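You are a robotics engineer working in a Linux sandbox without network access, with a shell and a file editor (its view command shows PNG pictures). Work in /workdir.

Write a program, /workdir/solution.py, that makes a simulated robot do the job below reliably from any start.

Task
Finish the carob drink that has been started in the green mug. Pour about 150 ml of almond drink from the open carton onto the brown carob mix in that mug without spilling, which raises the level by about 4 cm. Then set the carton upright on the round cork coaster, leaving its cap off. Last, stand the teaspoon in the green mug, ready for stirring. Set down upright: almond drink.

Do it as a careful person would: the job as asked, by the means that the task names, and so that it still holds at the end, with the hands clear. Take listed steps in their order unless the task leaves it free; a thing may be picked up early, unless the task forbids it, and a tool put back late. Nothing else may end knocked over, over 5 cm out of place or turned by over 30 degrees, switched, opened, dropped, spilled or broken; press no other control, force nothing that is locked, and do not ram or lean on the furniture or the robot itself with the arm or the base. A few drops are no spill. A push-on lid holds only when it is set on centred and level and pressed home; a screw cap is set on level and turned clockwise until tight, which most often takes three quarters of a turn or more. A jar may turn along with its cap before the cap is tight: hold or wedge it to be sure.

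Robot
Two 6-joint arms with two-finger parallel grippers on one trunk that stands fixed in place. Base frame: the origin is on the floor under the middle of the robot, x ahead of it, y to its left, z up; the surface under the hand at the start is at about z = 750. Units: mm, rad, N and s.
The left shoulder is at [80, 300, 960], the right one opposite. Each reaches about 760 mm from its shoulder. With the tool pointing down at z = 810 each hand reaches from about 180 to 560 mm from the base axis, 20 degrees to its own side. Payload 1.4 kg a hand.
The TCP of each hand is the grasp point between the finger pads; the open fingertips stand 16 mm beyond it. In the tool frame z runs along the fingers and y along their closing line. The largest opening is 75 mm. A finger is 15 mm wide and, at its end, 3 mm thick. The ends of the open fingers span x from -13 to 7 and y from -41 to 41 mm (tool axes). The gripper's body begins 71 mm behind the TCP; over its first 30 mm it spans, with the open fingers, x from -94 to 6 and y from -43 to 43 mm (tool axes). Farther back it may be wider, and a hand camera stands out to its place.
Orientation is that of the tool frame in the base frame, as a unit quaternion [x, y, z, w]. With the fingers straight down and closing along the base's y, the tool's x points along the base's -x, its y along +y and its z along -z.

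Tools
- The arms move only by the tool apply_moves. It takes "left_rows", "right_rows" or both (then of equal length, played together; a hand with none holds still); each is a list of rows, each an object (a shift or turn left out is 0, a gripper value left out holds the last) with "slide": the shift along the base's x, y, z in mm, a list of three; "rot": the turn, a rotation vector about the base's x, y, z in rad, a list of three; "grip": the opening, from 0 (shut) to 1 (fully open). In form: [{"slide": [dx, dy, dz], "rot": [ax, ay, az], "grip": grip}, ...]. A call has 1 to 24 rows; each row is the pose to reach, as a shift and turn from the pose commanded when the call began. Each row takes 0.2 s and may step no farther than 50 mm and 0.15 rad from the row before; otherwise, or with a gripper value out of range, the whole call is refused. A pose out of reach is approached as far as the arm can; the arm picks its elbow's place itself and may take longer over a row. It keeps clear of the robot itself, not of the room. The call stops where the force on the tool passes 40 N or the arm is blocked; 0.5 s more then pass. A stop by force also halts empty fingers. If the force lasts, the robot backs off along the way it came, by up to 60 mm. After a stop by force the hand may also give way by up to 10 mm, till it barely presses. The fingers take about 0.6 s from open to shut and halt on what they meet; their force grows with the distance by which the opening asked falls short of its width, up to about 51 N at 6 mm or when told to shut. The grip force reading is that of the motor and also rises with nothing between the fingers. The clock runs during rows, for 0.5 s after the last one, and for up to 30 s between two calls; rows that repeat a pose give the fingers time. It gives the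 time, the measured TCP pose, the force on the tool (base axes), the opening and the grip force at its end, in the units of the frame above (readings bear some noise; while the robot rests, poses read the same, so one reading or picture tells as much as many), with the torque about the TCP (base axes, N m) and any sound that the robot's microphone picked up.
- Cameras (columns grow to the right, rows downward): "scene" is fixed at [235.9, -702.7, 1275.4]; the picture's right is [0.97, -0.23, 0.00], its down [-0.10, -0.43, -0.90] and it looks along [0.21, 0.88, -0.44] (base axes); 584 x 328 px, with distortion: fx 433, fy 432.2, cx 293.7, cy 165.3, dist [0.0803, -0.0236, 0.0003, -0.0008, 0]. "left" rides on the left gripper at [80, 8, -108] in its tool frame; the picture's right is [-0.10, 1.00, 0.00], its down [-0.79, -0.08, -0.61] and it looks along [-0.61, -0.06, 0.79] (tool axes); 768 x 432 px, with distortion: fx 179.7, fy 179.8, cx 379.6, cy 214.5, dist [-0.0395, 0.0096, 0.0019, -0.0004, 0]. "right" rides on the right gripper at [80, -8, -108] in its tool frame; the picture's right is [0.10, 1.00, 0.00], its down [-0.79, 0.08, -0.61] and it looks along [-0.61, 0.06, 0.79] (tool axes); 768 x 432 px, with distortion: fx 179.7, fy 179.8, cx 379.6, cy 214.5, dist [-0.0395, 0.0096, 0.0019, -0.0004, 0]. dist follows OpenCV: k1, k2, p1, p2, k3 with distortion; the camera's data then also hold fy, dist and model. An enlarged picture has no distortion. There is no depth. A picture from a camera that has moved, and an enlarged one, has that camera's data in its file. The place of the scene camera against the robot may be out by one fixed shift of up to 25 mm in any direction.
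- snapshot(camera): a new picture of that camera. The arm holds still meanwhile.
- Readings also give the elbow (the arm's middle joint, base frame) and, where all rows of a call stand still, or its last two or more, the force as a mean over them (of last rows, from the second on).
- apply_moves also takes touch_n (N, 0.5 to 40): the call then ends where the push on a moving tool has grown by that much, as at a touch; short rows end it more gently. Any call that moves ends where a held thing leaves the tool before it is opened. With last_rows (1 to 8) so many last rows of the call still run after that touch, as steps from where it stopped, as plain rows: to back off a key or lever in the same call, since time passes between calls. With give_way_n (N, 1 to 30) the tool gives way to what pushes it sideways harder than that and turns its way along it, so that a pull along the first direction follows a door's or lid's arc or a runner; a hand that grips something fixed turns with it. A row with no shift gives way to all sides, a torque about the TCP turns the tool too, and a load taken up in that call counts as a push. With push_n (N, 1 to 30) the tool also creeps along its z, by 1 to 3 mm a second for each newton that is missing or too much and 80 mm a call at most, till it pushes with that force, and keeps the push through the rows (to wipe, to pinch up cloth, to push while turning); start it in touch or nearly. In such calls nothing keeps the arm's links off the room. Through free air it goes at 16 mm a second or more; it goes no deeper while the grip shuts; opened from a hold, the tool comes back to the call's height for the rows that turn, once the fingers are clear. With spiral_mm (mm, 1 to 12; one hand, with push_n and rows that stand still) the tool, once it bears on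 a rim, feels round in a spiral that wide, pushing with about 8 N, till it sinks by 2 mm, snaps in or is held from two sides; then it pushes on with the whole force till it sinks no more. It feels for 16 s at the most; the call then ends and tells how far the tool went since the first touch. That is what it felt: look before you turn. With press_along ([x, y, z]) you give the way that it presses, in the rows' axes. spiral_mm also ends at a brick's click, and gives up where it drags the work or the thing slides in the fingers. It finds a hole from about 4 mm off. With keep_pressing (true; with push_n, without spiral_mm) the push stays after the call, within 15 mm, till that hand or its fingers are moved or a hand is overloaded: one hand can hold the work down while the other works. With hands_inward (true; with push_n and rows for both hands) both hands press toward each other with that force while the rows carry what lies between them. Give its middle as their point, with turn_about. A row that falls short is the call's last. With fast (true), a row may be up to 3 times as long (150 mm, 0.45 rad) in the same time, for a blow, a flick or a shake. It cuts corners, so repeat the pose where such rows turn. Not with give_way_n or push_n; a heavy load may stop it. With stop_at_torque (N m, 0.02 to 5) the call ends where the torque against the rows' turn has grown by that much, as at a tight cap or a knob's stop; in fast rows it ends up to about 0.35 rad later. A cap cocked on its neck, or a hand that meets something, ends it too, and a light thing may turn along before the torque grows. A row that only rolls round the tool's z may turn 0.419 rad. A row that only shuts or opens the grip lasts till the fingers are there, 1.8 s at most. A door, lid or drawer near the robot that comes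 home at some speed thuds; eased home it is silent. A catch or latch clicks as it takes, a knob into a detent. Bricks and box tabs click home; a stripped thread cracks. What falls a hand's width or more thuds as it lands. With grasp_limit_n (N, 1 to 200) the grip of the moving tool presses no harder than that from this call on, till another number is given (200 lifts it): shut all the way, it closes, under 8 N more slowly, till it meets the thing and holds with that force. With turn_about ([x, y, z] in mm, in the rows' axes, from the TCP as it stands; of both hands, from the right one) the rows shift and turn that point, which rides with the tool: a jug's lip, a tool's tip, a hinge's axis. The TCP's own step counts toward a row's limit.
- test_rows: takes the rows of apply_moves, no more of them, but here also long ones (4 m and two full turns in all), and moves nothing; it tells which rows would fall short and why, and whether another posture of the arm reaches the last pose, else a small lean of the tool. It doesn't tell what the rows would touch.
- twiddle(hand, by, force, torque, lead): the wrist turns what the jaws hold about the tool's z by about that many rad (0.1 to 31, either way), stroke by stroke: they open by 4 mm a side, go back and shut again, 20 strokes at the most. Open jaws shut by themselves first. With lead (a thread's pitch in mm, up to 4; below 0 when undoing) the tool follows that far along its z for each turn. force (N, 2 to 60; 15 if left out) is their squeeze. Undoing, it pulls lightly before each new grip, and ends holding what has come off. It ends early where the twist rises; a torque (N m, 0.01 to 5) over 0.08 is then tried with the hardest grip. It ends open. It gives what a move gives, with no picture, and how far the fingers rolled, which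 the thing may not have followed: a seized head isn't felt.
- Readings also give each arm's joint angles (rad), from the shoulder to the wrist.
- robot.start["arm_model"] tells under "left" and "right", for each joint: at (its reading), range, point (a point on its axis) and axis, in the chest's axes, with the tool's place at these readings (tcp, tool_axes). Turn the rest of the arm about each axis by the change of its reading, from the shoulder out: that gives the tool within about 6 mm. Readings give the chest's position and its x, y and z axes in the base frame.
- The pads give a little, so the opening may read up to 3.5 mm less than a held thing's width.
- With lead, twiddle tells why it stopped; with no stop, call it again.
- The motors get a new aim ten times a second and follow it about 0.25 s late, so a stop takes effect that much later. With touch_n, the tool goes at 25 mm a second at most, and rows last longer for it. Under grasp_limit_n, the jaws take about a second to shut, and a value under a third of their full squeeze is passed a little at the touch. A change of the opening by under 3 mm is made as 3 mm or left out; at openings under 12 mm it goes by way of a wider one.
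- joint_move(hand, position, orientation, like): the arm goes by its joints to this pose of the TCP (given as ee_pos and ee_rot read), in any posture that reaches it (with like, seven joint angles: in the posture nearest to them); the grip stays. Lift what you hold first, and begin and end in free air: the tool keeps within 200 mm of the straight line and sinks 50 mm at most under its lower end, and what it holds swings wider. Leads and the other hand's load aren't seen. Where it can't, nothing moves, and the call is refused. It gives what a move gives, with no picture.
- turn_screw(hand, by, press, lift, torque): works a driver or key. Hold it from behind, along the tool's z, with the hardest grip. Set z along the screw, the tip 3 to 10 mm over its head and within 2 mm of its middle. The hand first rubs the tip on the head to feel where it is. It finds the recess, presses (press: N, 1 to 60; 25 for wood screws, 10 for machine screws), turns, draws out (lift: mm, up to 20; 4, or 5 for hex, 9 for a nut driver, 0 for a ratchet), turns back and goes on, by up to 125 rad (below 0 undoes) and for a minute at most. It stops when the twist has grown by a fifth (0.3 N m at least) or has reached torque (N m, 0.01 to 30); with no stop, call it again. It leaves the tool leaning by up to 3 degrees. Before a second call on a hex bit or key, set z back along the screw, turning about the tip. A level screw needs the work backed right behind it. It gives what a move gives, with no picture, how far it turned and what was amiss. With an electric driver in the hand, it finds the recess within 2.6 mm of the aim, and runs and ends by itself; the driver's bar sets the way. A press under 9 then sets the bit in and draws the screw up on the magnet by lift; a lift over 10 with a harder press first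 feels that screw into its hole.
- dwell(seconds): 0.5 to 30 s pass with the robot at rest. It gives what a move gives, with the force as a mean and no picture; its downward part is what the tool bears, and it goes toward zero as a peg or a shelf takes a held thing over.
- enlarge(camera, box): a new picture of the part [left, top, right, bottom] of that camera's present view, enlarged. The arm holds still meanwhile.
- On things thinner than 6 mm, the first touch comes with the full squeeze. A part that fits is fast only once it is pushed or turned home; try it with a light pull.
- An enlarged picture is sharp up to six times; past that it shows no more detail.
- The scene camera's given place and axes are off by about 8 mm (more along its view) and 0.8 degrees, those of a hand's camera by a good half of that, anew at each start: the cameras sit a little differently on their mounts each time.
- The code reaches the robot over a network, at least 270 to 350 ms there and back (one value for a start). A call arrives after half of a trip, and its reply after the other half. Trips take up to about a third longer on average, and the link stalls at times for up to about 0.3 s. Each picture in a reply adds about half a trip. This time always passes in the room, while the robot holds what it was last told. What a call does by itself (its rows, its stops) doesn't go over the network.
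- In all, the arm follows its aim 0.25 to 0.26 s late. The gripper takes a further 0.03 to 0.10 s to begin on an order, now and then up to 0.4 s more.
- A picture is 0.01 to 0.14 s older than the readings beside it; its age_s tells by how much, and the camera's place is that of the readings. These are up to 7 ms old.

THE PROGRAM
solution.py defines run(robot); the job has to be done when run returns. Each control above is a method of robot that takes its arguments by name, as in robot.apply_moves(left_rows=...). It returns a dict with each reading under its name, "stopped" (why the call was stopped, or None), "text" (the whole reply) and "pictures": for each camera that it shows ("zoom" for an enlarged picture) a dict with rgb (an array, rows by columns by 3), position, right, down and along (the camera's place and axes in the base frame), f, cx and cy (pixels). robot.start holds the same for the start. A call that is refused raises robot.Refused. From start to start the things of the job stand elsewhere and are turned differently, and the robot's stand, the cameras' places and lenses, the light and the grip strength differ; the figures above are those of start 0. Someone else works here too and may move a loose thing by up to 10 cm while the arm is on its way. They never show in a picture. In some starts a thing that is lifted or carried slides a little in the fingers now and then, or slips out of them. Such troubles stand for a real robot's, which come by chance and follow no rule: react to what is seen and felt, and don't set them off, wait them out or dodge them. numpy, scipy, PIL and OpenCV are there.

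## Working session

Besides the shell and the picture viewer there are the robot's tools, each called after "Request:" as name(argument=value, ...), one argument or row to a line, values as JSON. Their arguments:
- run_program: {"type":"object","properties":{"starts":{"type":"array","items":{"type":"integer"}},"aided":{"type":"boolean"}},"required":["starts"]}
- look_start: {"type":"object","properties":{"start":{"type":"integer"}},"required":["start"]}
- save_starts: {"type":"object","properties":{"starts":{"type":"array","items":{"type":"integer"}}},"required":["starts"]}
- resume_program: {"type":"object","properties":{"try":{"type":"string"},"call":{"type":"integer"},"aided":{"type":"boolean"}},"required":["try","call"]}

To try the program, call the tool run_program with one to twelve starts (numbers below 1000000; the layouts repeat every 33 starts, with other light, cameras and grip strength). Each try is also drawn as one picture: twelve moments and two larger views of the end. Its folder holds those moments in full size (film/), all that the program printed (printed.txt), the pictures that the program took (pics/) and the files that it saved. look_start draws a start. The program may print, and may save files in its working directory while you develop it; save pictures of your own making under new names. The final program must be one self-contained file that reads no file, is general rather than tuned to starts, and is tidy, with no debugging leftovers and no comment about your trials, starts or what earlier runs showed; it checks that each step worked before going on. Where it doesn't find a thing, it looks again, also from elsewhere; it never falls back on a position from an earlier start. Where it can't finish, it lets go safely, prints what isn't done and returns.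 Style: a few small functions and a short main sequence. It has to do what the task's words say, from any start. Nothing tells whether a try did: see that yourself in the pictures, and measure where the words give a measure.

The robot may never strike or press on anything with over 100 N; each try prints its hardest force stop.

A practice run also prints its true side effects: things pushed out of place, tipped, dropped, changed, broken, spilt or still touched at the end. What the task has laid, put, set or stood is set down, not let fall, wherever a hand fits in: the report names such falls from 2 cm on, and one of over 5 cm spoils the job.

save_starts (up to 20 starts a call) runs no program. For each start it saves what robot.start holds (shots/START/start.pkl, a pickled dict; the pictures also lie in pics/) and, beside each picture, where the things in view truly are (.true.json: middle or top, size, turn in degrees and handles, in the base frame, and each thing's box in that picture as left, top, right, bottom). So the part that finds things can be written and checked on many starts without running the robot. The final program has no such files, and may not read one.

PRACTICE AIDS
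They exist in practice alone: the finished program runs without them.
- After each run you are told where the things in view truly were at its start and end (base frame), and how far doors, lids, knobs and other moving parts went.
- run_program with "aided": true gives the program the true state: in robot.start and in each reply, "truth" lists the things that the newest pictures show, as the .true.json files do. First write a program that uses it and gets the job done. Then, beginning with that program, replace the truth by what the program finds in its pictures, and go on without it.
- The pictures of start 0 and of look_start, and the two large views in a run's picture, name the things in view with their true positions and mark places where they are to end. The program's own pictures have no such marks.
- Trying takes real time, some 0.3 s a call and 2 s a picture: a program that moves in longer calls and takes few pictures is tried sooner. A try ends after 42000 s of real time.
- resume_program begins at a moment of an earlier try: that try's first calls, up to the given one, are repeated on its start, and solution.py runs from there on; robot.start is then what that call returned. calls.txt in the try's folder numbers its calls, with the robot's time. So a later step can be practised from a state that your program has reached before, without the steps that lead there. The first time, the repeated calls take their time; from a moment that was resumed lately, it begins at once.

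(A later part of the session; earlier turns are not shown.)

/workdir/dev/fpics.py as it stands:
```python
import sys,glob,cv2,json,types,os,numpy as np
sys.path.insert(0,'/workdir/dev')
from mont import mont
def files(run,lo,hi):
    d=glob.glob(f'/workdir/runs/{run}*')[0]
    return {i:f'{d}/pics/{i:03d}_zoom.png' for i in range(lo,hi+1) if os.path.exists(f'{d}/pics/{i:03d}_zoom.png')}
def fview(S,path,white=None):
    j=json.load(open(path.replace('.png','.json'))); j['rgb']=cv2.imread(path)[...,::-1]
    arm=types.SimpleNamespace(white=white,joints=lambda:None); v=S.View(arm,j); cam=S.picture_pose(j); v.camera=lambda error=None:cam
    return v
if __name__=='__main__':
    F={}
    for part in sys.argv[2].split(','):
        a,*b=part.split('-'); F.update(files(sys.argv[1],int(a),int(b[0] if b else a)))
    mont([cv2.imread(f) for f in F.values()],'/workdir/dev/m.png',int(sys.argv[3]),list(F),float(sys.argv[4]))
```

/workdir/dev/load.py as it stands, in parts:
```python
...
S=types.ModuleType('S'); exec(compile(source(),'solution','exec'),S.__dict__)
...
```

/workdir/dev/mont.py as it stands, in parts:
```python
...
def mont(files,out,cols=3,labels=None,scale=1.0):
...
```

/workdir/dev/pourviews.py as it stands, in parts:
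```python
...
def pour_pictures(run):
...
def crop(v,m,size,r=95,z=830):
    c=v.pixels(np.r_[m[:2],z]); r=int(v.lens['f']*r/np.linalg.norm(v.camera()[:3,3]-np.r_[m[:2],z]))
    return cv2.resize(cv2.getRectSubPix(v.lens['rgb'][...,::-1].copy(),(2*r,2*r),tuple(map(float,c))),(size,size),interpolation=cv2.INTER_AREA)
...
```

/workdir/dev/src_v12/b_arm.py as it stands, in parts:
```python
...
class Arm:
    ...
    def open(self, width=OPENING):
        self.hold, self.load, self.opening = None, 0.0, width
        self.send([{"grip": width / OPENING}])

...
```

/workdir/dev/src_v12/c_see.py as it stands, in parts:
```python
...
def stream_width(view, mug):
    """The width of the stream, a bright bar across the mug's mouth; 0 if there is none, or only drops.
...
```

Request:
run_program(
  starts=[434,435,436,437,438,440,441,442,443,444,445,446],
)

```text
start 434: the program ran to its end; ended at 219 s after 127 calls; force stops 0; side effects: none; picture: runs/068_start434/film.png
truly, at the start (base frame, mm): almond drink carton middle [386.0, 223.0, 851.0], turned -44.0 degrees; mug middle [404.0, 10.0, 797.0], turned 71.0 degrees; coaster middle [550.0, 53.0, 753.0], turned -7.0 degrees; teaspoon middle [316.0, -190.0, 757.0], turned -131.0 degrees; lid middle [635.0, 286.0, 849.0], turned -75.0 degrees; carob jar middle [635.0, 286.0, 801.0], turned -75.0 degrees; lid middle [350.0, 370.0, 755.0], turned -90.0 degrees; kitchen scale tare button middle [472.0, 491.0, 769.0], slid to -0.0 (shut 0.0, open 2.0); small dish middle [635.0, -334.0, 763.0], turned -90.0 degrees; kitchen scale middle [555.0, 550.0, 759.0], turned -87.0 degrees; napkin middle [561.0, -526.0, 752.0], its own corners [[489.0, -441.0, 751.0], [486.0, -453.0, 752.0], [494.0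, -450.0, 753.0], [496.0, -449.0, 755.0]], 27% lying open; small dish middle [675.0, 51.0, 763.0], turned -90.0 degrees; lid middle [850.0, 441.0, 859.0], turned -82.0 degrees; almonds jar middle [850.0, 441.0, 806.0], turned -82.0 degrees; syrup bottle flip lid middle [875.0, 131.0, 921.0], turned to -0.0 degrees (shut 0.0, open 150.0); syrup bottle middle [875.0, 131.0, 833.0], turned -96.0 degrees
truly, at the end (base frame, mm): almond drink carton middle [554.0, 51.0, 857.0], turned -26.0 degrees; mug middle [404.0, 10.0, 797.0], turned 71.0 degrees; coaster middle [550.0, 53.0, 753.0], turned -7.0 degrees; teaspoon middle [410.0, 8.0, 819.0], turned -137.0 degrees; lid middle [350.0, 370.0, 755.0], turned -90.0 degrees; kitchen scale tare button middle [472.0, 491.0, 769.0], slid to -0.0 (shut 0.0, open 2.0)
truly, parts that move: kitchen scale tare button slides from 0 (shut) to 2 (open) mm: -0 at the start, -0 to -0 on the way, -0 at the end; syrup bottle flip lid turns from 0 (shut) to 150 (open) degrees: -0 at the start, -0 to -0 on the way, -0 at the end
Done: the level has risen by 39 mm, the carton is on the coaster and the spoon stands in the mug.

start 435: the program ran to its end; ended at 290 s after 172 calls; force stops 0; side effects: none; picture: runs/068_start435/film.png
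truly, at the start (base frame, mm): almond drink carton middle [448.0, 259.0, 851.0], turned -5.0 degrees; mug middle [457.0, 94.0, 797.0], turned 93.0 degrees; coaster middle [590.0, 229.0, 753.0], turned -94.0 degrees; teaspoon middle [349.0, -109.0, 757.0], turned 53.0 degrees; lid middle [350.0, 420.0, 755.0], turned -90.0 degrees; kitchen scale tare button middle [472.0, 541.0, 769.0], slid to -0.0 (shut 0.0, open 2.0); small dish middle [635.0, -276.0, 763.0], turned -90.0 degrees; napkin middle [561.0, -476.0, 752.0], its own corners [[489.0, -391.0, 751.0], [486.0, -403.0, 752.0], [494.0, -400.0, 753.0], [496.0, -399.0, 755.0]], 27% lying open; kitchen scale middle [555.0, 600.0, 759.0], turned -87.0 degrees; lid middle [635.0, 344.0, 849.0], turned -75.0 degrees; carob jar middle [635.0, 344.0, 801.0], turned -75.0 degrees
truly, at the end (base frame, mm): almond drink carton middle [588.0, 226.0, 857.0], turned -8.0 degrees; mug middle [457.0, 94.0, 797.0], turned 93.0 degrees; coaster middle [590.0, 229.0, 753.0], turned -94.0 degrees; teaspoon middle [467.0, 94.0, 820.0], turned -131.0 degrees; lid middle [350.0, 420.0, 755.0], turned -90.0 degrees; lid middle [635.0, 344.0, 849.0], turned -75.0 degrees; kitchen scale tare button middle [472.0, 541.0, 769.0], slid to -0.0 (shut 0.0, open 2.0)
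truly, parts that move: kitchen scale tare button slides from 0 (shut) to 2 (open) mm: -0 at the start, -0 to -0 on the way, -0 at the end; syrup bottle flip lid turns from 0 (shut) to 150 (open) degrees: -0 at the start, -0 to -0 on the way, -0 at the end
Done: the level has risen by 41 mm, the carton is on the coaster and the spoon stands in the mug.

start 436: the program ran to its end; ended at 264 s after 149 calls; force stops 0; side effects: none; picture: runs/068_start436/film.png
truly, at the start (base frame, mm): almond drink carton middle [432.0, 343.0, 851.0], turned 77.0 degrees; mug middle [400.0, 94.0, 797.0], turned 78.0 degrees; coaster middle [535.0, 215.0, 753.0], turned -159.0 degrees; teaspoon middle [504.0, -77.0, 757.0], turned -123.0 degrees; small dish middle [635.0, -250.0, 763.0], turned -90.0 degrees; kitchen scale tare button middle [472.0, 491.0, 769.0], slid to -0.0 (shut 0.0, open 2.0); lid middle [350.0, 370.0, 755.0], turned -90.0 degrees; napkin middle [561.0, -526.0, 752.0], its own corners [[489.0, -441.0, 751.0], [486.0, -453.0, 752.0], [494.0, -450.0, 753.0], [496.0, -449.0, 755.0]], 27% lying open; kitchen scale middle [555.0, 550.0, 759.0], turned -87.0 degrees; lid middle [635.0, 370.0, 849.0], turned -75.0 degrees
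truly, at the end (base frame, mm): almond drink carton middle [541.0, 220.0, 857.0], turned -10.0 degrees; mug middle [400.0, 94.0, 797.0], turned 78.0 degrees; coaster middle [535.0, 215.0, 753.0], turned -159.0 degrees; teaspoon middle [409.0, 90.0, 819.0], turned -127.0 degrees; lid middle [350.0, 370.0, 755.0], turned -90.0 degrees; kitchen scale tare button middle [472.0, 491.0, 769.0], slid to -0.0 (shut 0.0, open 2.0); lid middle [635.0, 370.0, 849.0], turned -75.0 degrees
truly, parts that move: kitchen scale tare button slides from 0 (shut) to 2 (open) mm: -0 at the start, -0 to -0 on the way, -0 at the end; syrup bottle flip lid turns from 0 (shut) to 150 (open) degrees: -0 at the start, -0 to -0 on the way, -0 at the end
Done: the level has risen by 39 mm, the carton is on the coaster and the spoon stands in the mug.

start 437: the program ran to its end; ended at 362 s after 206 calls; force stops 0; side effects: none; picture: runs/068_start437/film.png
truly, at the start (base frame, mm): almond drink carton middle [363.0, 113.0, 851.0], turned 120.0 degrees; mug middle [526.0, 4.0, 797.0], turned 93.0 degrees; coaster middle [526.0, 279.0, 753.0], turned 5.0 degrees; teaspoon middle [359.0, -100.0, 757.0], turned 44.0 degrees; lid middle [350.0, 320.0, 755.0], turned -90.0 degrees; kitchen scale tare button middle [472.0, 441.0, 769.0], slid to -0.0 (shut 0.0, open 2.0); lid middle [675.0, 275.0, 849.0], turned -75.0 degrees; kitchen scale middle [555.0, 500.0, 759.0], turned -87.0 degrees; carob jar middle [675.0, 275.0, 801.0], turned -75.0 degrees; small dish middle [675.0, -345.0, 763.0], turned -90.0 degrees; napkin middle [561.0, -576.0, 752.0], its own corners [[489.0, -491.0, 751.0], [486.0, -503.0, 752.0], [494.0, -500.0, 753.0], [496.0, -499.0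, 755.0]], 27% lying open; small dish middle [715.0, 40.0, 763.0], turned -90.0 degrees
truly, at the end (base frame, mm): almond drink carton middle [528.0, 279.0, 857.0], turned 169.0 degrees; mug middle [526.0, 4.0, 797.0], turned 93.0 degrees; coaster middle [526.0, 279.0, 753.0], turned 5.0 degrees; teaspoon middle [537.0, -8.0, 815.0], turned -121.0 degrees; lid middle [350.0, 320.0, 755.0], turned -90.0 degrees; kitchen scale tare button middle [472.0, 441.0, 769.0], slid to -0.0 (shut 0.0, open 2.0)
truly, parts that move: kitchen scale tare button slides from 0 (shut) to 2 (open) mm: -0 at the start, -0 to -0 on the way, -0 at the end; syrup bottle flip lid turns from 0 (shut) to 150 (open) degrees: -0 at the start, -0 to -0 on the way, -0 at the end
stand_spoon: the right hand lost what it held
The spoon is in the mug already; it may have fallen in.
Done: the level has risen by 41 mm, the carton is on the coaster and the spoon stands in the mug.

start 438: the program ran to its end; ended at 274 s after 154 calls; force stops 0; side effects: none; picture: runs/068_start438/film.png
truly, at the start (base frame, mm): almond drink carton middle [357.0, 206.0, 851.0], turned -50.0 degrees; mug middle [563.0, -22.0, 797.0], turned -88.0 degrees; coaster middle [595.0, 118.0, 753.0], turned 152.0 degrees; teaspoon middle [347.0, -174.0, 757.0], turned -138.0 degrees; lid middle [400.0, 370.0, 755.0], turned -90.0 degrees; kitchen scale tare button middle [522.0, 491.0, 769.0], slid to -0.0 (shut 0.0, open 2.0); lid middle [726.0, 325.0, 849.0], turned -75.0 degrees; napkin middle [611.0, -526.0, 752.0], its own corners [[539.0, -441.0, 751.0], [536.0, -453.0, 752.0], [544.0, -450.0, 753.0], [546.0, -449.0, 755.0]], 27% lying open; carob jar middle [726.0, 325.0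, 801.0], turned -75.0 degrees; kitchen scale middle [605.0, 550.0, 759.0], turned -87.0 degrees; small dish middle [726.0, -295.0, 763.0], turned -90.0 degrees; small dish middle [766.0, 90.0, 763.0], turned -90.0 degrees
truly, at the end (base frame, mm): almond drink carton middle [603.0, 122.0, 857.0], turned -57.0 degrees; mug middle [563.0, -22.0, 797.0], turned -88.0 degrees; coaster middle [595.0, 118.0, 753.0], turned 152.0 degrees; teaspoon middle [578.0, 9.0, 820.0], turned -147.0 degrees; lid middle [400.0, 370.0, 755.0], turned -90.0 degrees
truly, parts that move: kitchen scale tare button slides from 0 (shut) to 2 (open) mm: -0 at the start, -0 to -0 on the way, -0 at the end; syrup bottle flip lid turns from 0 (shut) to 150 (open) degrees: -0 at the start, -0 to -0 on the way, -0 at the end
stand_spoon: the right hand lost what it held
Done: the level has risen by 41 mm, the carton is on the coaster and the spoon stands in the mug.

start 440: the program ran to its end; ended at 308 s after 177 calls; force stops 0; side effects: none; picture: runs/068_start440/film.png
truly, at the start (base frame, mm): almond drink carton middle [558.0, 241.0, 851.0], turned -98.0 degrees; mug middle [491.0, 73.0, 797.0], turned 74.0 degrees; coaster middle [623.0, 84.0, 753.0], turned 1.0 degrees; teaspoon middle [332.0, -94.0, 757.0], turned -164.0 degrees; lid middle [400.0, 370.0, 755.0], turned -90.0 degrees; kitchen scale tare button middle [522.0, 491.0, 769.0], slid to -0.0 (shut 0.0, open 2.0); lid middle [719.0, 325.0, 849.0], turned -75.0 degrees; napkin middle [611.0, -526.0, 752.0], its own corners [[539.0, -441.0, 751.0], [536.0, -453.0, 752.0], [544.0, -450.0, 753.0], [546.0, -449.0, 755.0]], 27% lying open; carob jar middle [719.0, 325.0, 801.0], turned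 -75.0 degrees; small dish middle [719.0, -295.0, 763.0], turned -90.0 degrees; kitchen scale middle [605.0, 550.0, 759.0], turned -87.0 degrees; small dish middle [759.0, 90.0, 763.0], turned -90.0 degrees
truly, at the end (base frame, mm): almond drink carton middle [623.0, 86.0, 857.0], turned 140.0 degrees; mug middle [491.0, 73.0, 797.0], turned 74.0 degrees; coaster middle [623.0, 84.0, 753.0], turned 1.0 degrees; teaspoon middle [498.0, 73.0, 820.0], turned -142.0 degrees; lid middle [400.0, 370.0, 755.0], turned -90.0 degrees; kitchen scale tare button middle [522.0, 491.0, 769.0], slid to -0.0 (shut 0.0, open 2.0)
truly, parts that move: kitchen scale tare button slides from 0 (shut) to 2 (open) mm: -0 at the start, -0 to -0 on the way, -0 at the end; syrup bottle flip lid turns from 0 (shut) to 150 (open) degrees: -0 at the start, -0 to -0 on the way, -0 at the end
Done: the level has risen by 42 mm, the carton is on the coaster and the spoon stands in the mug.

start 441: the program ran to its end; ended at 474 s after 268 calls; force stops 0; side effects: none; picture: runs/068_start441/film.png
truly, at the start (base frame, mm): almond drink carton middle [581.0, 238.0, 851.0], turned -152.0 degrees; mug middle [490.0, 58.0, 797.0], turned 53.0 degrees; coaster middle [700.0, 221.0, 753.0], turned -90.0 degrees; teaspoon middle [538.0, -241.0, 757.0], turned -20.0 degrees; lid middle [500.0, 420.0, 755.0], turned -90.0 degrees; kitchen scale tare button middle [622.0, 541.0, 769.0], slid to -0.0 (shut 0.0, open 2.0); napkin middle [711.0, -476.0, 752.0], its own corners [[639.0, -391.0, 751.0], [636.0, -403.0, 752.0], [644.0, -400.0, 753.0], [646.0, -399.0, 755.0]], 27% lying open; lid middle [785.0, 336.0, 849.0], turned -75.0 degrees; carob jar middle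 [785.0, 336.0, 801.0], turned -75.0 degrees; small dish middle [785.0, -284.0, 763.0], turned -90.0 degrees; kitchen scale middle [705.0, 600.0, 759.0], turned -87.0 degrees
truly, at the end (base frame, mm): almond drink carton middle [704.0, 223.0, 857.0], turned 174.0 degrees; mug middle [490.0, 58.0, 797.0], turned 53.0 degrees; coaster middle [700.0, 221.0, 753.0], turned -90.0 degrees; teaspoon middle [490.0, 61.0, 820.0], turned -140.0 degrees; lid middle [500.0, 420.0, 755.0], turned -90.0 degrees
truly, parts that move: kitchen scale tare button slides from 0 (shut) to 2 (open) mm: -0 at the start, -0 to -0 on the way, -0 at the end; syrup bottle flip lid turns from 0 (shut) to 150 (open) degrees: -0 at the start, -0 to -0 on the way, -0 at the end
pour_drink: the carton has slid in the fingers
stand_spoon: the right hand lost what it held
stand_spoon: the right hand lost what it held
Done: the level has risen by 38 mm, the carton is on the coaster and the spoon stands in the mug.

start 442: the program ran to its end; ended at 296 s after 166 calls; force stops 0; side effects: none; picture: runs/068_start442/film.png
truly, at the start (base frame, mm): almond drink carton middle [474.0, 227.0, 851.0], turned -115.0 degrees; mug middle [445.0, -58.0, 797.0], turned 71.0 degrees; coaster middle [539.0, 85.0, 753.0], turned 163.0 degrees; teaspoon middle [524.0, -231.0, 757.0], turned -137.0 degrees; lid middle [400.0, 320.0, 755.0], turned -90.0 degrees; small dish middle [685.0, -387.0, 763.0], turned -90.0 degrees; napkin middle [611.0, -576.0, 752.0], its own corners [[539.0, -491.0, 751.0], [536.0, -503.0, 752.0], [544.0, -500.0, 753.0], [546.0, -499.0, 755.0]], 27% lying open; kitchen scale middle [605.0, 500.0, 759.0], turned -87.0 degrees; lid middle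 [685.0, 233.0, 849.0], turned -75.0 degrees; carob jar middle [685.0, 233.0, 801.0], turned -75.0 degrees; painted mug middle [800.0, -140.0, 801.0], turned -90.0 degrees
truly, at the end (base frame, mm): almond drink carton middle [540.0, 86.0, 857.0], turned 156.0 degrees; mug middle [445.0, -58.0, 797.0], turned 71.0 degrees; coaster middle [539.0, 85.0, 753.0], turned 163.0 degrees; teaspoon middle [454.0, -62.0, 820.0], turned -143.0 degrees; lid middle [400.0, 320.0, 755.0], turned -90.0 degrees
truly, parts that move: kitchen scale tare button slides from 0 (shut) to 2 (open) mm: -0 at the start, -0 to -0 on the way, -0 at the end; syrup bottle flip lid turns from 0 (shut) to 150 (open) degrees: -0 at the start, -0 to -0 on the way, -0 at the end
Done: the level has risen by 36 mm, the carton is on the coaster and the spoon stands in the mug.

start 443: the program ran to its end; ended at 276 s after 153 calls; force stops 0; side effects: none; picture: runs/068_start443/film.png
truly, at the start (base frame, mm): almond drink carton middle [370.0, 220.0, 851.0], turned 133.0 degrees; mug middle [557.0, -4.0, 797.0], turned -145.0 degrees; coaster middle [549.0, 241.0, 753.0], turned -49.0 degrees; teaspoon middle [515.0, -173.0, 757.0], turned -144.0 degrees; lid middle [400.0, 320.0, 755.0], turned -90.0 degrees; kitchen scale tare button middle [522.0, 441.0, 769.0], slid to -0.0 (shut 0.0, open 2.0); lid middle [685.0, 310.0, 849.0], turned -75.0 degrees; carob jar middle [685.0, 310.0, 801.0], turned -75.0 degrees; kitchen scale middle [605.0, 500.0, 759.0], turned -87.0 degrees; small dish middle [685.0, -310.0, 763.0], turned -90.0 degrees; small dish middle [725.0, 75.0, 763.0], turned -90.0 degrees; napkin middle [611.0, -576.0, 752.0], its own corners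 [[539.0, -491.0, 751.0], [536.0, -503.0, 752.0], [544.0, -500.0, 753.0], [546.0, -499.0, 755.0]], 27% lying open; lid middle [900.0, 465.0, 859.0], turned -82.0 degrees; almonds jar middle [900.0, 465.0, 806.0], turned -82.0 degrees
truly, at the end (base frame, mm): almond drink carton middle [542.0, 239.0, 857.0], turned 174.0 degrees; mug middle [557.0, -4.0, 797.0], turned -145.0 degrees; coaster middle [549.0, 241.0, 753.0], turned -49.0 degrees; teaspoon middle [594.0, 7.0, 821.0], turned 176.0 degrees; lid middle [400.0, 320.0, 755.0], turned -90.0 degrees; kitchen scale tare button middle [522.0, 441.0, 769.0], slid to -0.0 (shut 0.0, open 2.0)
truly, parts that move: kitchen scale tare button slides from 0 (shut) to 2 (open) mm: -0 at the start, -0 to -0 on the way, -0 at the end; syrup bottle flip lid turns from 0 (shut) to 150 (open) degrees: -0 at the start, -0 to -0 on the way, -0 at the end
Done: the level has risen by 37 mm, the carton is on the coaster and the spoon stands in the mug.

start 444: the program ran to its end; ended at 321 s after 184 calls; force stops 0; side effects: none; picture: runs/068_start444/film.png
truly, at the start (base frame, mm): almond drink carton middle [440.0, 304.0, 851.0], turned 149.0 degrees; mug middle [480.0, 56.0, 797.0], turned 97.0 degrees; coaster middle [594.0, 186.0, 753.0], turned -91.0 degrees; teaspoon middle [492.0, -98.0, 757.0], turned -164.0 degrees; lid middle [350.0, 420.0, 755.0], turned -90.0 degrees; kitchen scale tare button middle [472.0, 541.0, 769.0], slid to -0.0 (shut 0.0, open 2.0); napkin middle [561.0, -476.0, 752.0], its own corners [[489.0, -391.0, 751.0], [486.0, -403.0, 752.0], [494.0, -400.0, 753.0], [496.0, -399.0, 755.0]], 27% lying open; kitchen scale middle [555.0, 600.0, 759.0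], turned -87.0 degrees; small dish middle [672.0, -245.0, 763.0], turned -90.0 degrees; lid middle [672.0, 375.0, 849.0], turned -75.0 degrees; carob jar middle [672.0, 375.0, 801.0], turned -75.0 degrees
truly, at the end (base frame, mm): almond drink carton middle [595.0, 183.0, 857.0], turned 168.0 degrees; mug middle [481.0, 57.0, 797.0], turned 96.0 degrees; coaster middle [594.0, 186.0, 753.0], turned -92.0 degrees; teaspoon middle [497.0, 55.0, 820.0], turned -147.0 degrees; lid middle [350.0, 420.0, 755.0], turned -90.0 degrees; kitchen scale tare button middle [472.0, 541.0, 769.0], slid to -0.0 (shut 0.0, open 2.0)
truly, parts that move: kitchen scale tare button slides from 0 (shut) to 2 (open) mm: -0 at the start, -0 to -0 on the way, -0 at the end; syrup bottle flip lid turns from 0 (shut) to 150 (open) degrees: -0 at the start, -0 to -0 on the way, -0 at the end
Done: the level has risen by 41 mm, the carton is on the coaster and the spoon stands in the mug.

start 445: the program ran to its end; ended at 217 s after 126 calls; force stops 0; side effects: none; picture: runs/068_start445/film.png
truly, at the start (base frame, mm): almond drink carton middle [350.0, 161.0, 851.0], turned -37.0 degrees; mug middle [395.0, 22.0, 797.0], turned -75.0 degrees; coaster middle [598.0, 157.0, 753.0], turned -9.0 degrees; teaspoon middle [450.0, -149.0, 757.0], turned 90.0 degrees; lid middle [350.0, 370.0, 755.0], turned -90.0 degrees; kitchen scale tare button middle [472.0, 491.0, 769.0], slid to -0.0 (shut 0.0, open 2.0); lid middle [676.0, 325.0, 849.0], turned -75.0 degrees; carob jar middle [676.0, 325.0, 801.0], turned -75.0 degrees; napkin middle [561.0, -526.0, 752.0], its own corners [[489.0, -441.0, 751.0], [486.0, -453.0, 752.0], [494.0, -450.0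, 753.0], [496.0, -449.0, 755.0]], 27% lying open; small dish middle [676.0, -295.0, 763.0], turned -90.0 degrees; kitchen scale middle [555.0, 550.0, 759.0], turned -87.0 degrees; small dish middle [716.0, 90.0, 763.0], turned -90.0 degrees
truly, at the end (base frame, mm): almond drink carton middle [598.0, 154.0, 857.0], turned -14.0 degrees; mug middle [395.0, 22.0, 797.0], turned -74.0 degrees; coaster middle [598.0, 157.0, 753.0], turned -9.0 degrees; teaspoon middle [400.0, 57.0, 820.0], turned -132.0 degrees; lid middle [350.0, 370.0, 755.0], turned -90.0 degrees; kitchen scale tare button middle [472.0, 491.0, 769.0], slid to -0.0 (shut 0.0, open 2.0)
truly, parts that move: kitchen scale tare button slides from 0 (shut) to 2 (open) mm: -0 at the start, -0 to -0 on the way, -0 at the end; syrup bottle flip lid turns from 0 (shut) to 150 (open) degrees: -0 at the start, -0 to -0 on the way, -0 at the end
Done: the level has risen by 40 mm, the carton is on the coaster and the spoon stands in the mug.

start 446: the program ran to its end; ended at 276 s after 156 calls; force stops 0; side effects: none; picture: runs/068_start446/film.png
truly, at the start (base frame, mm): almond drink carton middle [399.0, 154.0, 851.0], turned -27.0 degrees; mug middle [490.0, -10.0, 797.0], turned -117.0 degrees; coaster middle [431.0, 290.0, 753.0], turned 41.0 degrees; teaspoon middle [618.0, -223.0, 757.0], turned -45.0 degrees; lid middle [538.0, 361.0, 849.0], turned -30.0 degrees; kitchen scale tare button middle [340.0, 398.0, 769.0], slid to -0.0 (shut 0.0, open 2.0); lid middle [339.0, 226.0, 755.0], turned -45.0 degrees; carob jar middle [538.0, 361.0, 801.0], turned -30.0 degrees; kitchen scale middle [357.0, 499.0, 759.0], turned -42.0 degrees; small dish middle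 [732.0, 223.0, 763.0], turned -45.0 degrees; lid middle [581.0, 623.0, 859.0], turned -37.0 degrees; almonds jar middle [581.0, 623.0, 806.0], turned -37.0 degrees; syrup bottle flip lid middle [817.0, 421.0, 921.0], turned to -0.0 degrees (shut 0.0, open 150.0); syrup bottle middle [817.0, 421.0, 833.0], turned -51.0 degrees
truly, at the end (base frame, mm): almond drink carton middle [429.0, 290.0, 857.0], turned -20.0 degrees; mug middle [490.0, -10.0, 797.0], turned -117.0 degrees; coaster middle [431.0, 290.0, 753.0], turned 41.0 degrees; teaspoon middle [516.0, 17.0, 820.0], turned -156.0 degrees; lid middle [538.0, 361.0, 849.0], turned -30.0 degrees; kitchen scale tare button middle [340.0, 398.0, 769.0], slid to -0.0 (shut 0.0, open 2.0); kitchen scale middle [357.0, 499.0, 759.0], turned -42.0 degrees; carob jar middle [538.0, 361.0, 801.0], turned -30.0 degrees; lid middle [581.0, 623.0, 859.0], turned -37.0 degrees; lid middle [339.0, 226.0, 755.0], turned -45.0 degrees
truly, parts that move: kitchen scale tare button slides from 0 (shut) to 2 (open) mm: -0 at the start, -0 to -0 on the way, -0 at the end; syrup bottle flip lid turns from 0 (shut) to 150 (open) degrees: -0 at the start, -0 to -0 on the way, -0 at the end
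Done: the level has risen by 46 mm, the carton is on the coaster and the spoon stands in the mug.
```

```bash
cd /workdir/dev; cat pourviews.py; time python3 pourviews.py 068
```

```text
from load import *
from fpics import *
def pour_pictures(run):
    F=files(run,34,260); pos={i:np.array(json.load(open(f[:-3]+'json'))['position']) for i,f in F.items()}
    pos={i:p for i,p in pos.items() if p[2]>1020}
    same=max(([k for k in pos if np.linalg.norm(pos[k]-pos[i])<6] for i in pos),key=len)
    G=files(run,0,10); white=fview(S,G[min(G)]).arm.white; mug=truth_spots(layout(int(run.split('start')[1])))['mug']
    V={i:fview(S,F[i],white) for i in same}; v=V[same[0]]
    m=next((r[0] for v in V.values() if (r:=S.spot_thing(v,'mug',mug,160))),None)
    if m is None:
        g=v.channels['green']; r=next(S.matches(*v.from_above('green',845,mug,160,3),S.mug_shape,S.THINGS['mug'][3])); print('fallback',r,v.arm.white); m=np.r_[mug[:2]+r[1],0]
        r=S.refine(v,'mug',m,share=0.1,reach=14); m=r[0] if r else m
    return V,m
def crop(v,m,size,r=95,z=830):
    c=v.pixels(np.r_[m[:2],z]); r=int(v.lens['f']*r/np.linalg.norm(v.camera()[:3,3]-np.r_[m[:2],z]))
    return cv2.resize(cv2.getRectSubPix(v.lens['rgb'][...,::-1].copy(),(2*r,2*r),tuple(map(float,c))),(size,size),interpolation=cv2.INTER_AREA)
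def runs(*pre): return [os.path.basename(d) for p in pre for d in sorted(glob.glob(f'/workdir/runs/{p}_start*'))]
if __name__=='__main__':
    ims=[];names=[]
    for run in runs(*sys.argv[1:]):
        print(run,end=' ',flush=True); V,m=pour_pictures(run); ids=list(V); W={i:S.stream_width(V[i],m) for i in ids}; wet=[i for i in ids if W[i]>2.2] or ids[-3:]
        ims+=[crop(V[wet[0]],m,190,90,850),crop(V[ids[-1]],m,190,105,800)]; names+=[f'{run[-3:]}/{wet[0]}','']
    mont(ims,'/workdir/dev/m.png',8,names,1.0)
068_start434 068_start435 068_start436 068_start437 068_start438 068_start440 068_start441 068_start442 068_start443 068_start444 068_start445 068_start446 
real	0m12.319s
user	0m10.075s
sys	0m0.755s
```

View /workdir/dev/m.png

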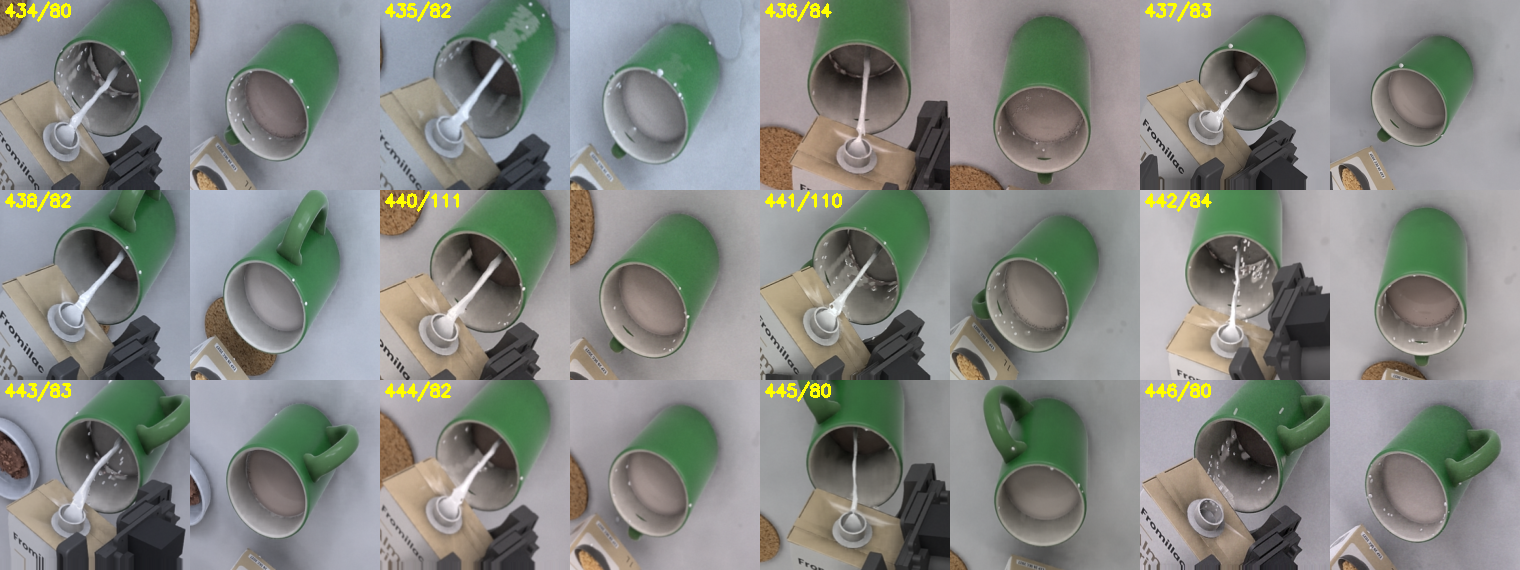

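View /workdir/runs/068_start437/film.png

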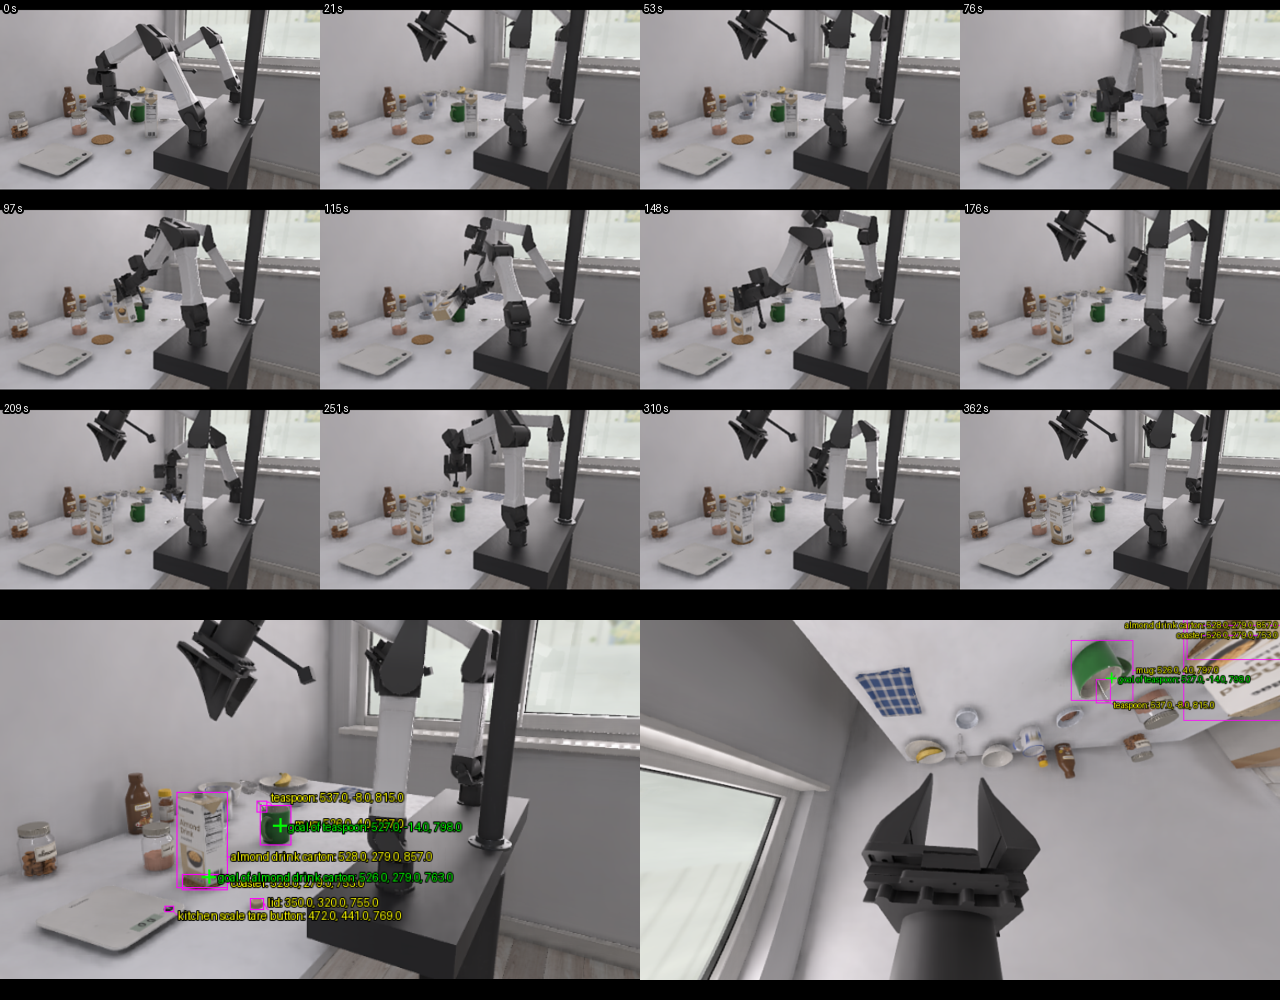

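View /workdir/runs/068_start446/film.png

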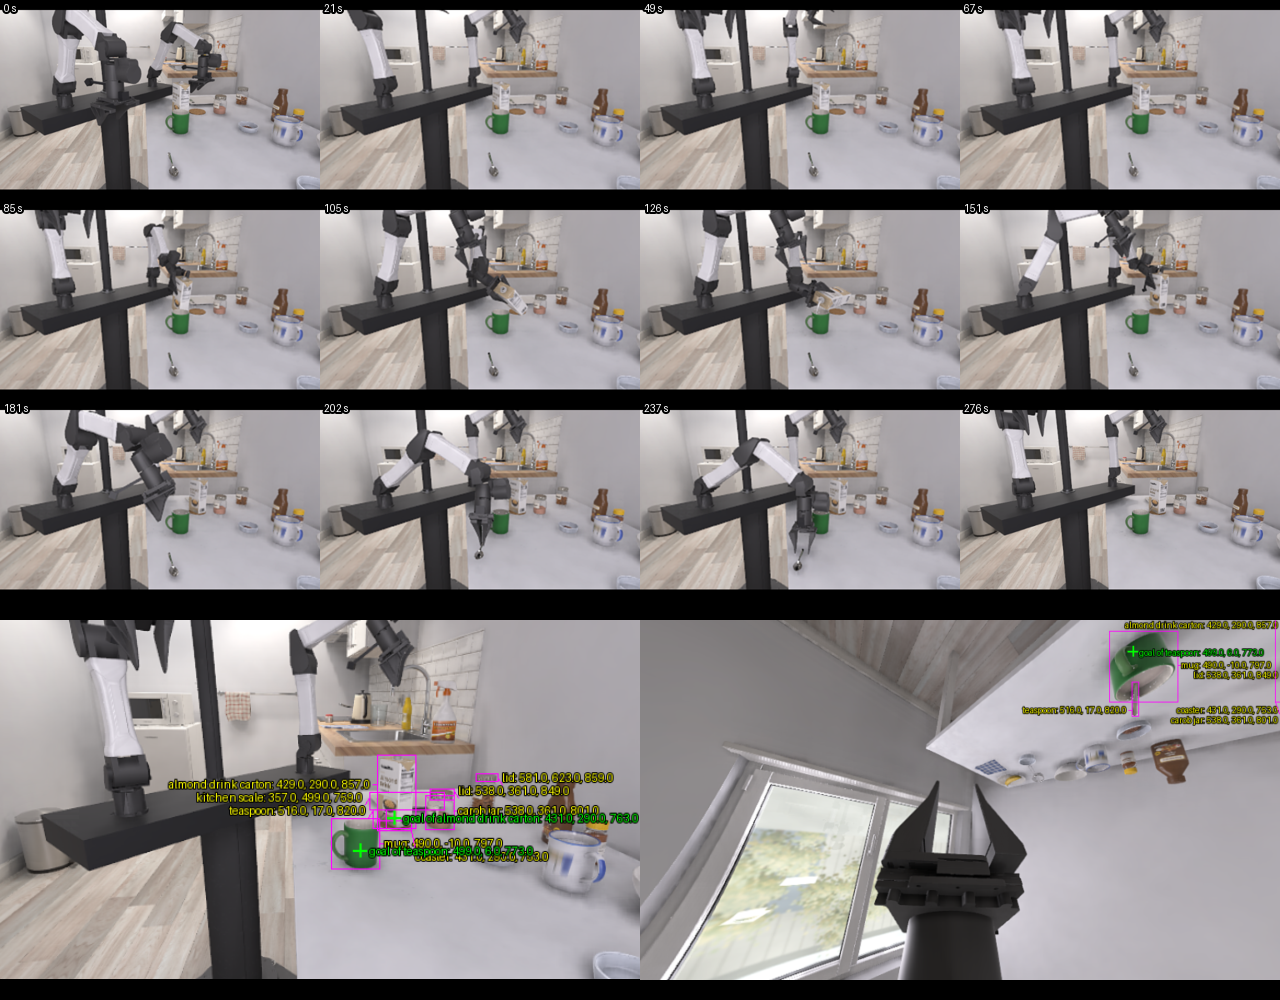

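```bash
cd /workdir/dev; cat > t10.py <<'E'
from pourviews import *
V,m=pour_pictures('068_start435'); ids=list(V); print(ids,m)
calls={int(l.split()[0]):l.split()[1] for l in open('/workdir/runs/068_start435/calls.txt') if l[0].isdigit()}
W={i:round(float(S.stream_width(V[i],m)),1) for i in ids}; print(W)
first=[i for i in ids if W[i]>2.2][0]; k=ids.index(first)
sel=ids[max(k-4,0):k+6]+ids[-2:]
mont([crop(V[i],m,380,125,815) for i in sel],'/workdir/dev/m.png',4,[f'{i} {calls.get(i)}' for i in sel],1.0)
E
python3 t10.py; sed -n 60,110p ../runs/068_start435/calls.txt | tr '\n' ';'
```

```text
[55, 58, 63, 65, 68, 70, 72, 75, 77, 79, 82, 83, 84, 85, 87, 89, 90, 92, 93, 94, 95, 96, 99] [4.59896840e+02 8.48970342e+01 6.99136578e-06]
{55: 0.0, 58: 0.0, 63: 0.0, 65: 0.0, 68: 0.0, 70: 0.0, 72: 0.0, 75: 0.0, 77: 0.0, 79: 0.0, 82: 4.5, 83: 4.5, 84: 3.8, 85: 3.5, 87: 2.8, 89: 4.0, 90: 4.0, 92: 3.8, 93: 3.8, 94: 3.5, 95: 3.5, 96: 3.2, 99: 0.0}
60 112.3 s enlarge;61 114.1 s apply_moves;62 114.4 s enlarge;63 116.3 s apply_moves;64 116.6 s enlarge;65 118.5 s apply_moves;66 118.8 s enlarge;67 119.3 s enlarge;68 119.8 s enlarge;69 120.3 s enlarge;70 122.1 s apply_moves;71 122.5 s enlarge;72 124.3 s apply_moves;73 124.6 s enlarge;74 125.1 s enlarge;75 125.6 s enlarge;76 126.1 s enlarge;77 126.6 s enlarge;78 127.1 s enlarge;79 127.6 s enlarge;80 132.6 s apply_moves;81 132.9 s enlarge;82 137.8 s apply_moves;83 138.2 s enlarge;84 141.5 s apply_moves;85 141.8 s enlarge;86 142.4 s enlarge;87 145.9 s apply_moves;88 147.1 s apply_moves;89 149.1 s apply_moves;90 149.5 s enlarge;91 150.9 s dwell;92 151.3 s enlarge;93 155.8 s apply_moves;94 158.0 s apply_moves;95 158.4 s enlarge;96 161.5 s apply_moves;97 165.5 s apply_moves;98 165.8 s enlarge;99 167.3 s apply_moves;100 170.2 s apply_moves;101 170.5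 s enlarge;102 173.4 s apply_moves;103 173.7 s enlarge;104 177.4 s apply_moves;105 177.7 s enlarge;106 180.3 s apply_moves;107 181.6 s apply_moves;108 182.8 s apply_moves;109 184.0 s apply_moves;110 185.2 s apply_moves;
```

```bash
cd /workdir; sed -n 20,75p solution.py; grep -n "def pour_pose" -A22 solution.py; awk '/^# -+ the pour/,/^def hover_over_coaster/' solution.py | head -150
```

```text
MUG_HANDLE = np.array([[58, 86], [66, 80], [72, 70], [74, 59], [71, 46], [63, 35]], float)  # radius and height along it
COASTER_TOP, COASTER_RADIUS = TABLE + 6, 50.0
CARTON = np.array([90.0, 61.0, 191.0])
SPOUT_TOP, SPOUT_RADIUS = 203.0, 11.0
CARTON_MIDDLE = np.array([0.0, 0.0, 80.0])
USUAL_WEIGHT, HEAVIEST = 8.7, 10.5  # N of the carton
SPOON_TIP, SPOON_NECK = np.array([70.0, 0.0, 12.0]), 26.0  # from the spoon's middle
# Balls (x, y, z, radius) that cover the carton, which the left hand takes, and the spoon, which the right hand takes
HELD_BALLS = {"left": np.array([[x, 0, z, 42.0] for x in (-18, 18) for z in (25, 72, 120, 168)]),
              "right": np.array([[x, 0, 7, 12.0] for x in range(-60, 61, 24)])}

# The job
RISE = 40.0  # of the level in the mug
SHORTFALL = 4.0  # of the level that is not worth topping up
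FLOW = 0.42  # mm/s that the level rises under a stream 1 mm wide; it goes with the square of the width
FULL_FLOW = 6.5  # mm/s under a full stream
THIN_STREAM = 2.0  # the width that is counted for a stream which has broken up into drops
LOOK_TIME, STEP_TIME, AFTERFLOW = 0.6, 1.4, 0.8  # s for a picture, for a change of tilt and until a stream has stopped
YIELD = 7.5 / DEG  # how far the level rises for a further tilt of the carton
CARTON_SQUEEZE, SPOON_SQUEEZE = 24, 200  # N
STANDING_GRIP = -44.0  # from the spoon's middle
RELAYING_GRIPS = (-20.0, -56.0, 8.0, 48.0)  # likewise, the surest first; the others serve where there is little room
CARRY_HEIGHT = 35.0
POUR_PITCHES = np.array([18, 22, 26, 30]) * DEG
POUR_SIDE = 72 * DEG  # the carton tips this far to the right of where the fingers point
DRY_TILT, LAST_TILT = 46 * DEG, 97 * DEG
AIMING_TILTS = (58 * DEG, 75 * DEG)  # between which the spout faces the watching camera
SPOUT_SAG = 11.0  # by which the spout is meant to hang below its planned place

# The arms
SIDE = {"left": 1, "right": -1}
UPPER_ARM, FOREARM, ELBOW_OFFSET, WRIST_LINK = 264.0, 252.2, 0.2402, 74.0
WRIST_TO_TCP = np.array([44.0, 0.0, 166.3])
JOINT_MIN = np.array([-2.5, -1.536, 0.035, -1.536, -1.536, -2.059])
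JOINT_MAX = np.array([2.5, 2.059, 3.054, 1.536, 1.536, 2.059])
STRAIGHTEST = 0.56  # elbow angle; with a straighter arm the readings cannot be trusted
SOFTNESS = 1e-3 / np.array([80, 90, 65, 11, 10, 10])  # rad for each N mm
FRICTION = np.array([0, 0.36, 0.36, 0.16, 0.16, 0.16])  # share of a load that a joint's friction bears or adds
MOST_DROOP = 0.23  # rad that the tool may hang below its command; half as much again counts as a blocked arm
FINGERTIPS = np.array([[7.0, -39.5, 16.0], [7.0, 39.5, 16.0]])
OPENING, SPOON_OPENING = 75.0, 46.0
# Balls (x, y, z, radius) in the tool frame that cover the wrist with the camera, and a shut jaw down to its fingertip
WRIST_BALLS = np.array([[-44, 0, -135, 35], [-44, 0, -100, 38], [30, 0, -108, 15], [55, 4, -108, 12], [80, 8, -108, 20]])
JAW_BALLS = np.array([[-72, 0, -68, 28], [-44, 0, -62, 28], [-14, 0, -62, 28], [-20, 0, -25, 20], [-3, 0, 5, 12]])
# Spread of what the readings leave out: joint offsets, shift of the arm, shift and turn of the camera on its mount
ERROR_SPREAD = np.r_[np.array([0.9, 0.9, 0.9, 3, 3, 3]) * DEG, [2.5] * 3, [3.0, 3.0, 5.0], [0.35 * DEG] * 3]
# Postures high above the table: out of the way, and looking at the work area with the wrist turned various ways
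PARKED = {"left": [0.4, -0.08, 1.18, 1.4, 0, 0], "right": [-0.2, -0.08, 1.18, 1.4, 0, 0]}
LOOKOUTS = {"left": [[-0.15, -0.08, 1.18, 1.4, -0.2, 0.3], [0.7, -0.1, 0.95, 1.4, 1.1, -1.4],
                     [-0.28, -0.3, 1.3, 1.1, 0.24, -1.5], [-0.6, -0.19, 1.15, 1.3, -0.82, 0.96]],
            "right": [[0.41, 0.06, 1.07, 1.4, -0.2, 0.3], [0.93, -0.08, 0.95, 1.35, 0.76, -0.83],
                      [0.47, -0.15, 1.0, 1.3, -0.27, 1.6], [0.0, 0.1, 0.95, 1.2, -0.85, 1.5]]}


class Trouble(Exception):
    """A step cannot be finished."""
998:def pour_pose(mug, hold, heading, tilt):
999-    """The TCP when the carton is tilted so far: as low as may be, and from DRY_TILT on with the lip over the mug."""
1000-    out = ring(np.array(-POUR_SIDE))
1001-    R = turn("z", heading) @ matrix(np.cross(UP, out) * tilt)
1002-    short = np.interp(tilt, [0, 25 * DEG, DRY_TILT], [150, 85, 10])
1003-    lip = np.r_[mug[:2], 0] - short * turn("z", heading) @ out
1004-    carton = pose(lip - R @ (out * SPOUT_RADIUS + SPOUT_TOP * UP), R)
1005-    points = np.vstack([place(carton, CARTON_POINTS), place(carton @ hold, HAND_POINTS)])
1006-    floor = np.interp(np.linalg.norm(points[:, :2] - mug[:2], axis=1), [50, 62, 88, 112],
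1007-                      [MUG_TOP + 12, MUG_TOP + 4, MUG_TOP, TABLE + CARRY_HEIGHT])
1008-    return above(carton @ hold, (floor - points[:, 2]).max())
1009-
1010-
1011-def pour_headings(scene):
1012-    """Headings of the held carton with which it can be tipped over the mug: (merit, heading)."""
1013-    arm, mug = scene.left, scene.spots["mug"]
1014-    for heading in np.arange(-120, 80, 5) * DEG:
1015-        poses = [pour_pose(mug, arm.hold, heading, tilt) for tilt in np.linspace(LAST_TILT, 0, 7)]
1016-        comfort = min(arm.margin(T, arm.load) for T in poses)
1017-        if comfort > 0:
1018-            droop = max(arm.droop(T, arm.load) for T in poses[:4]) - 0.8 * MOST_DROOP
1019-            yield min(comfort, 0.2) - 2.5 * max(droop, 0) - 0.02 * abs(heading - bearing(arm.shoulder, mug)), heading
1020-
```

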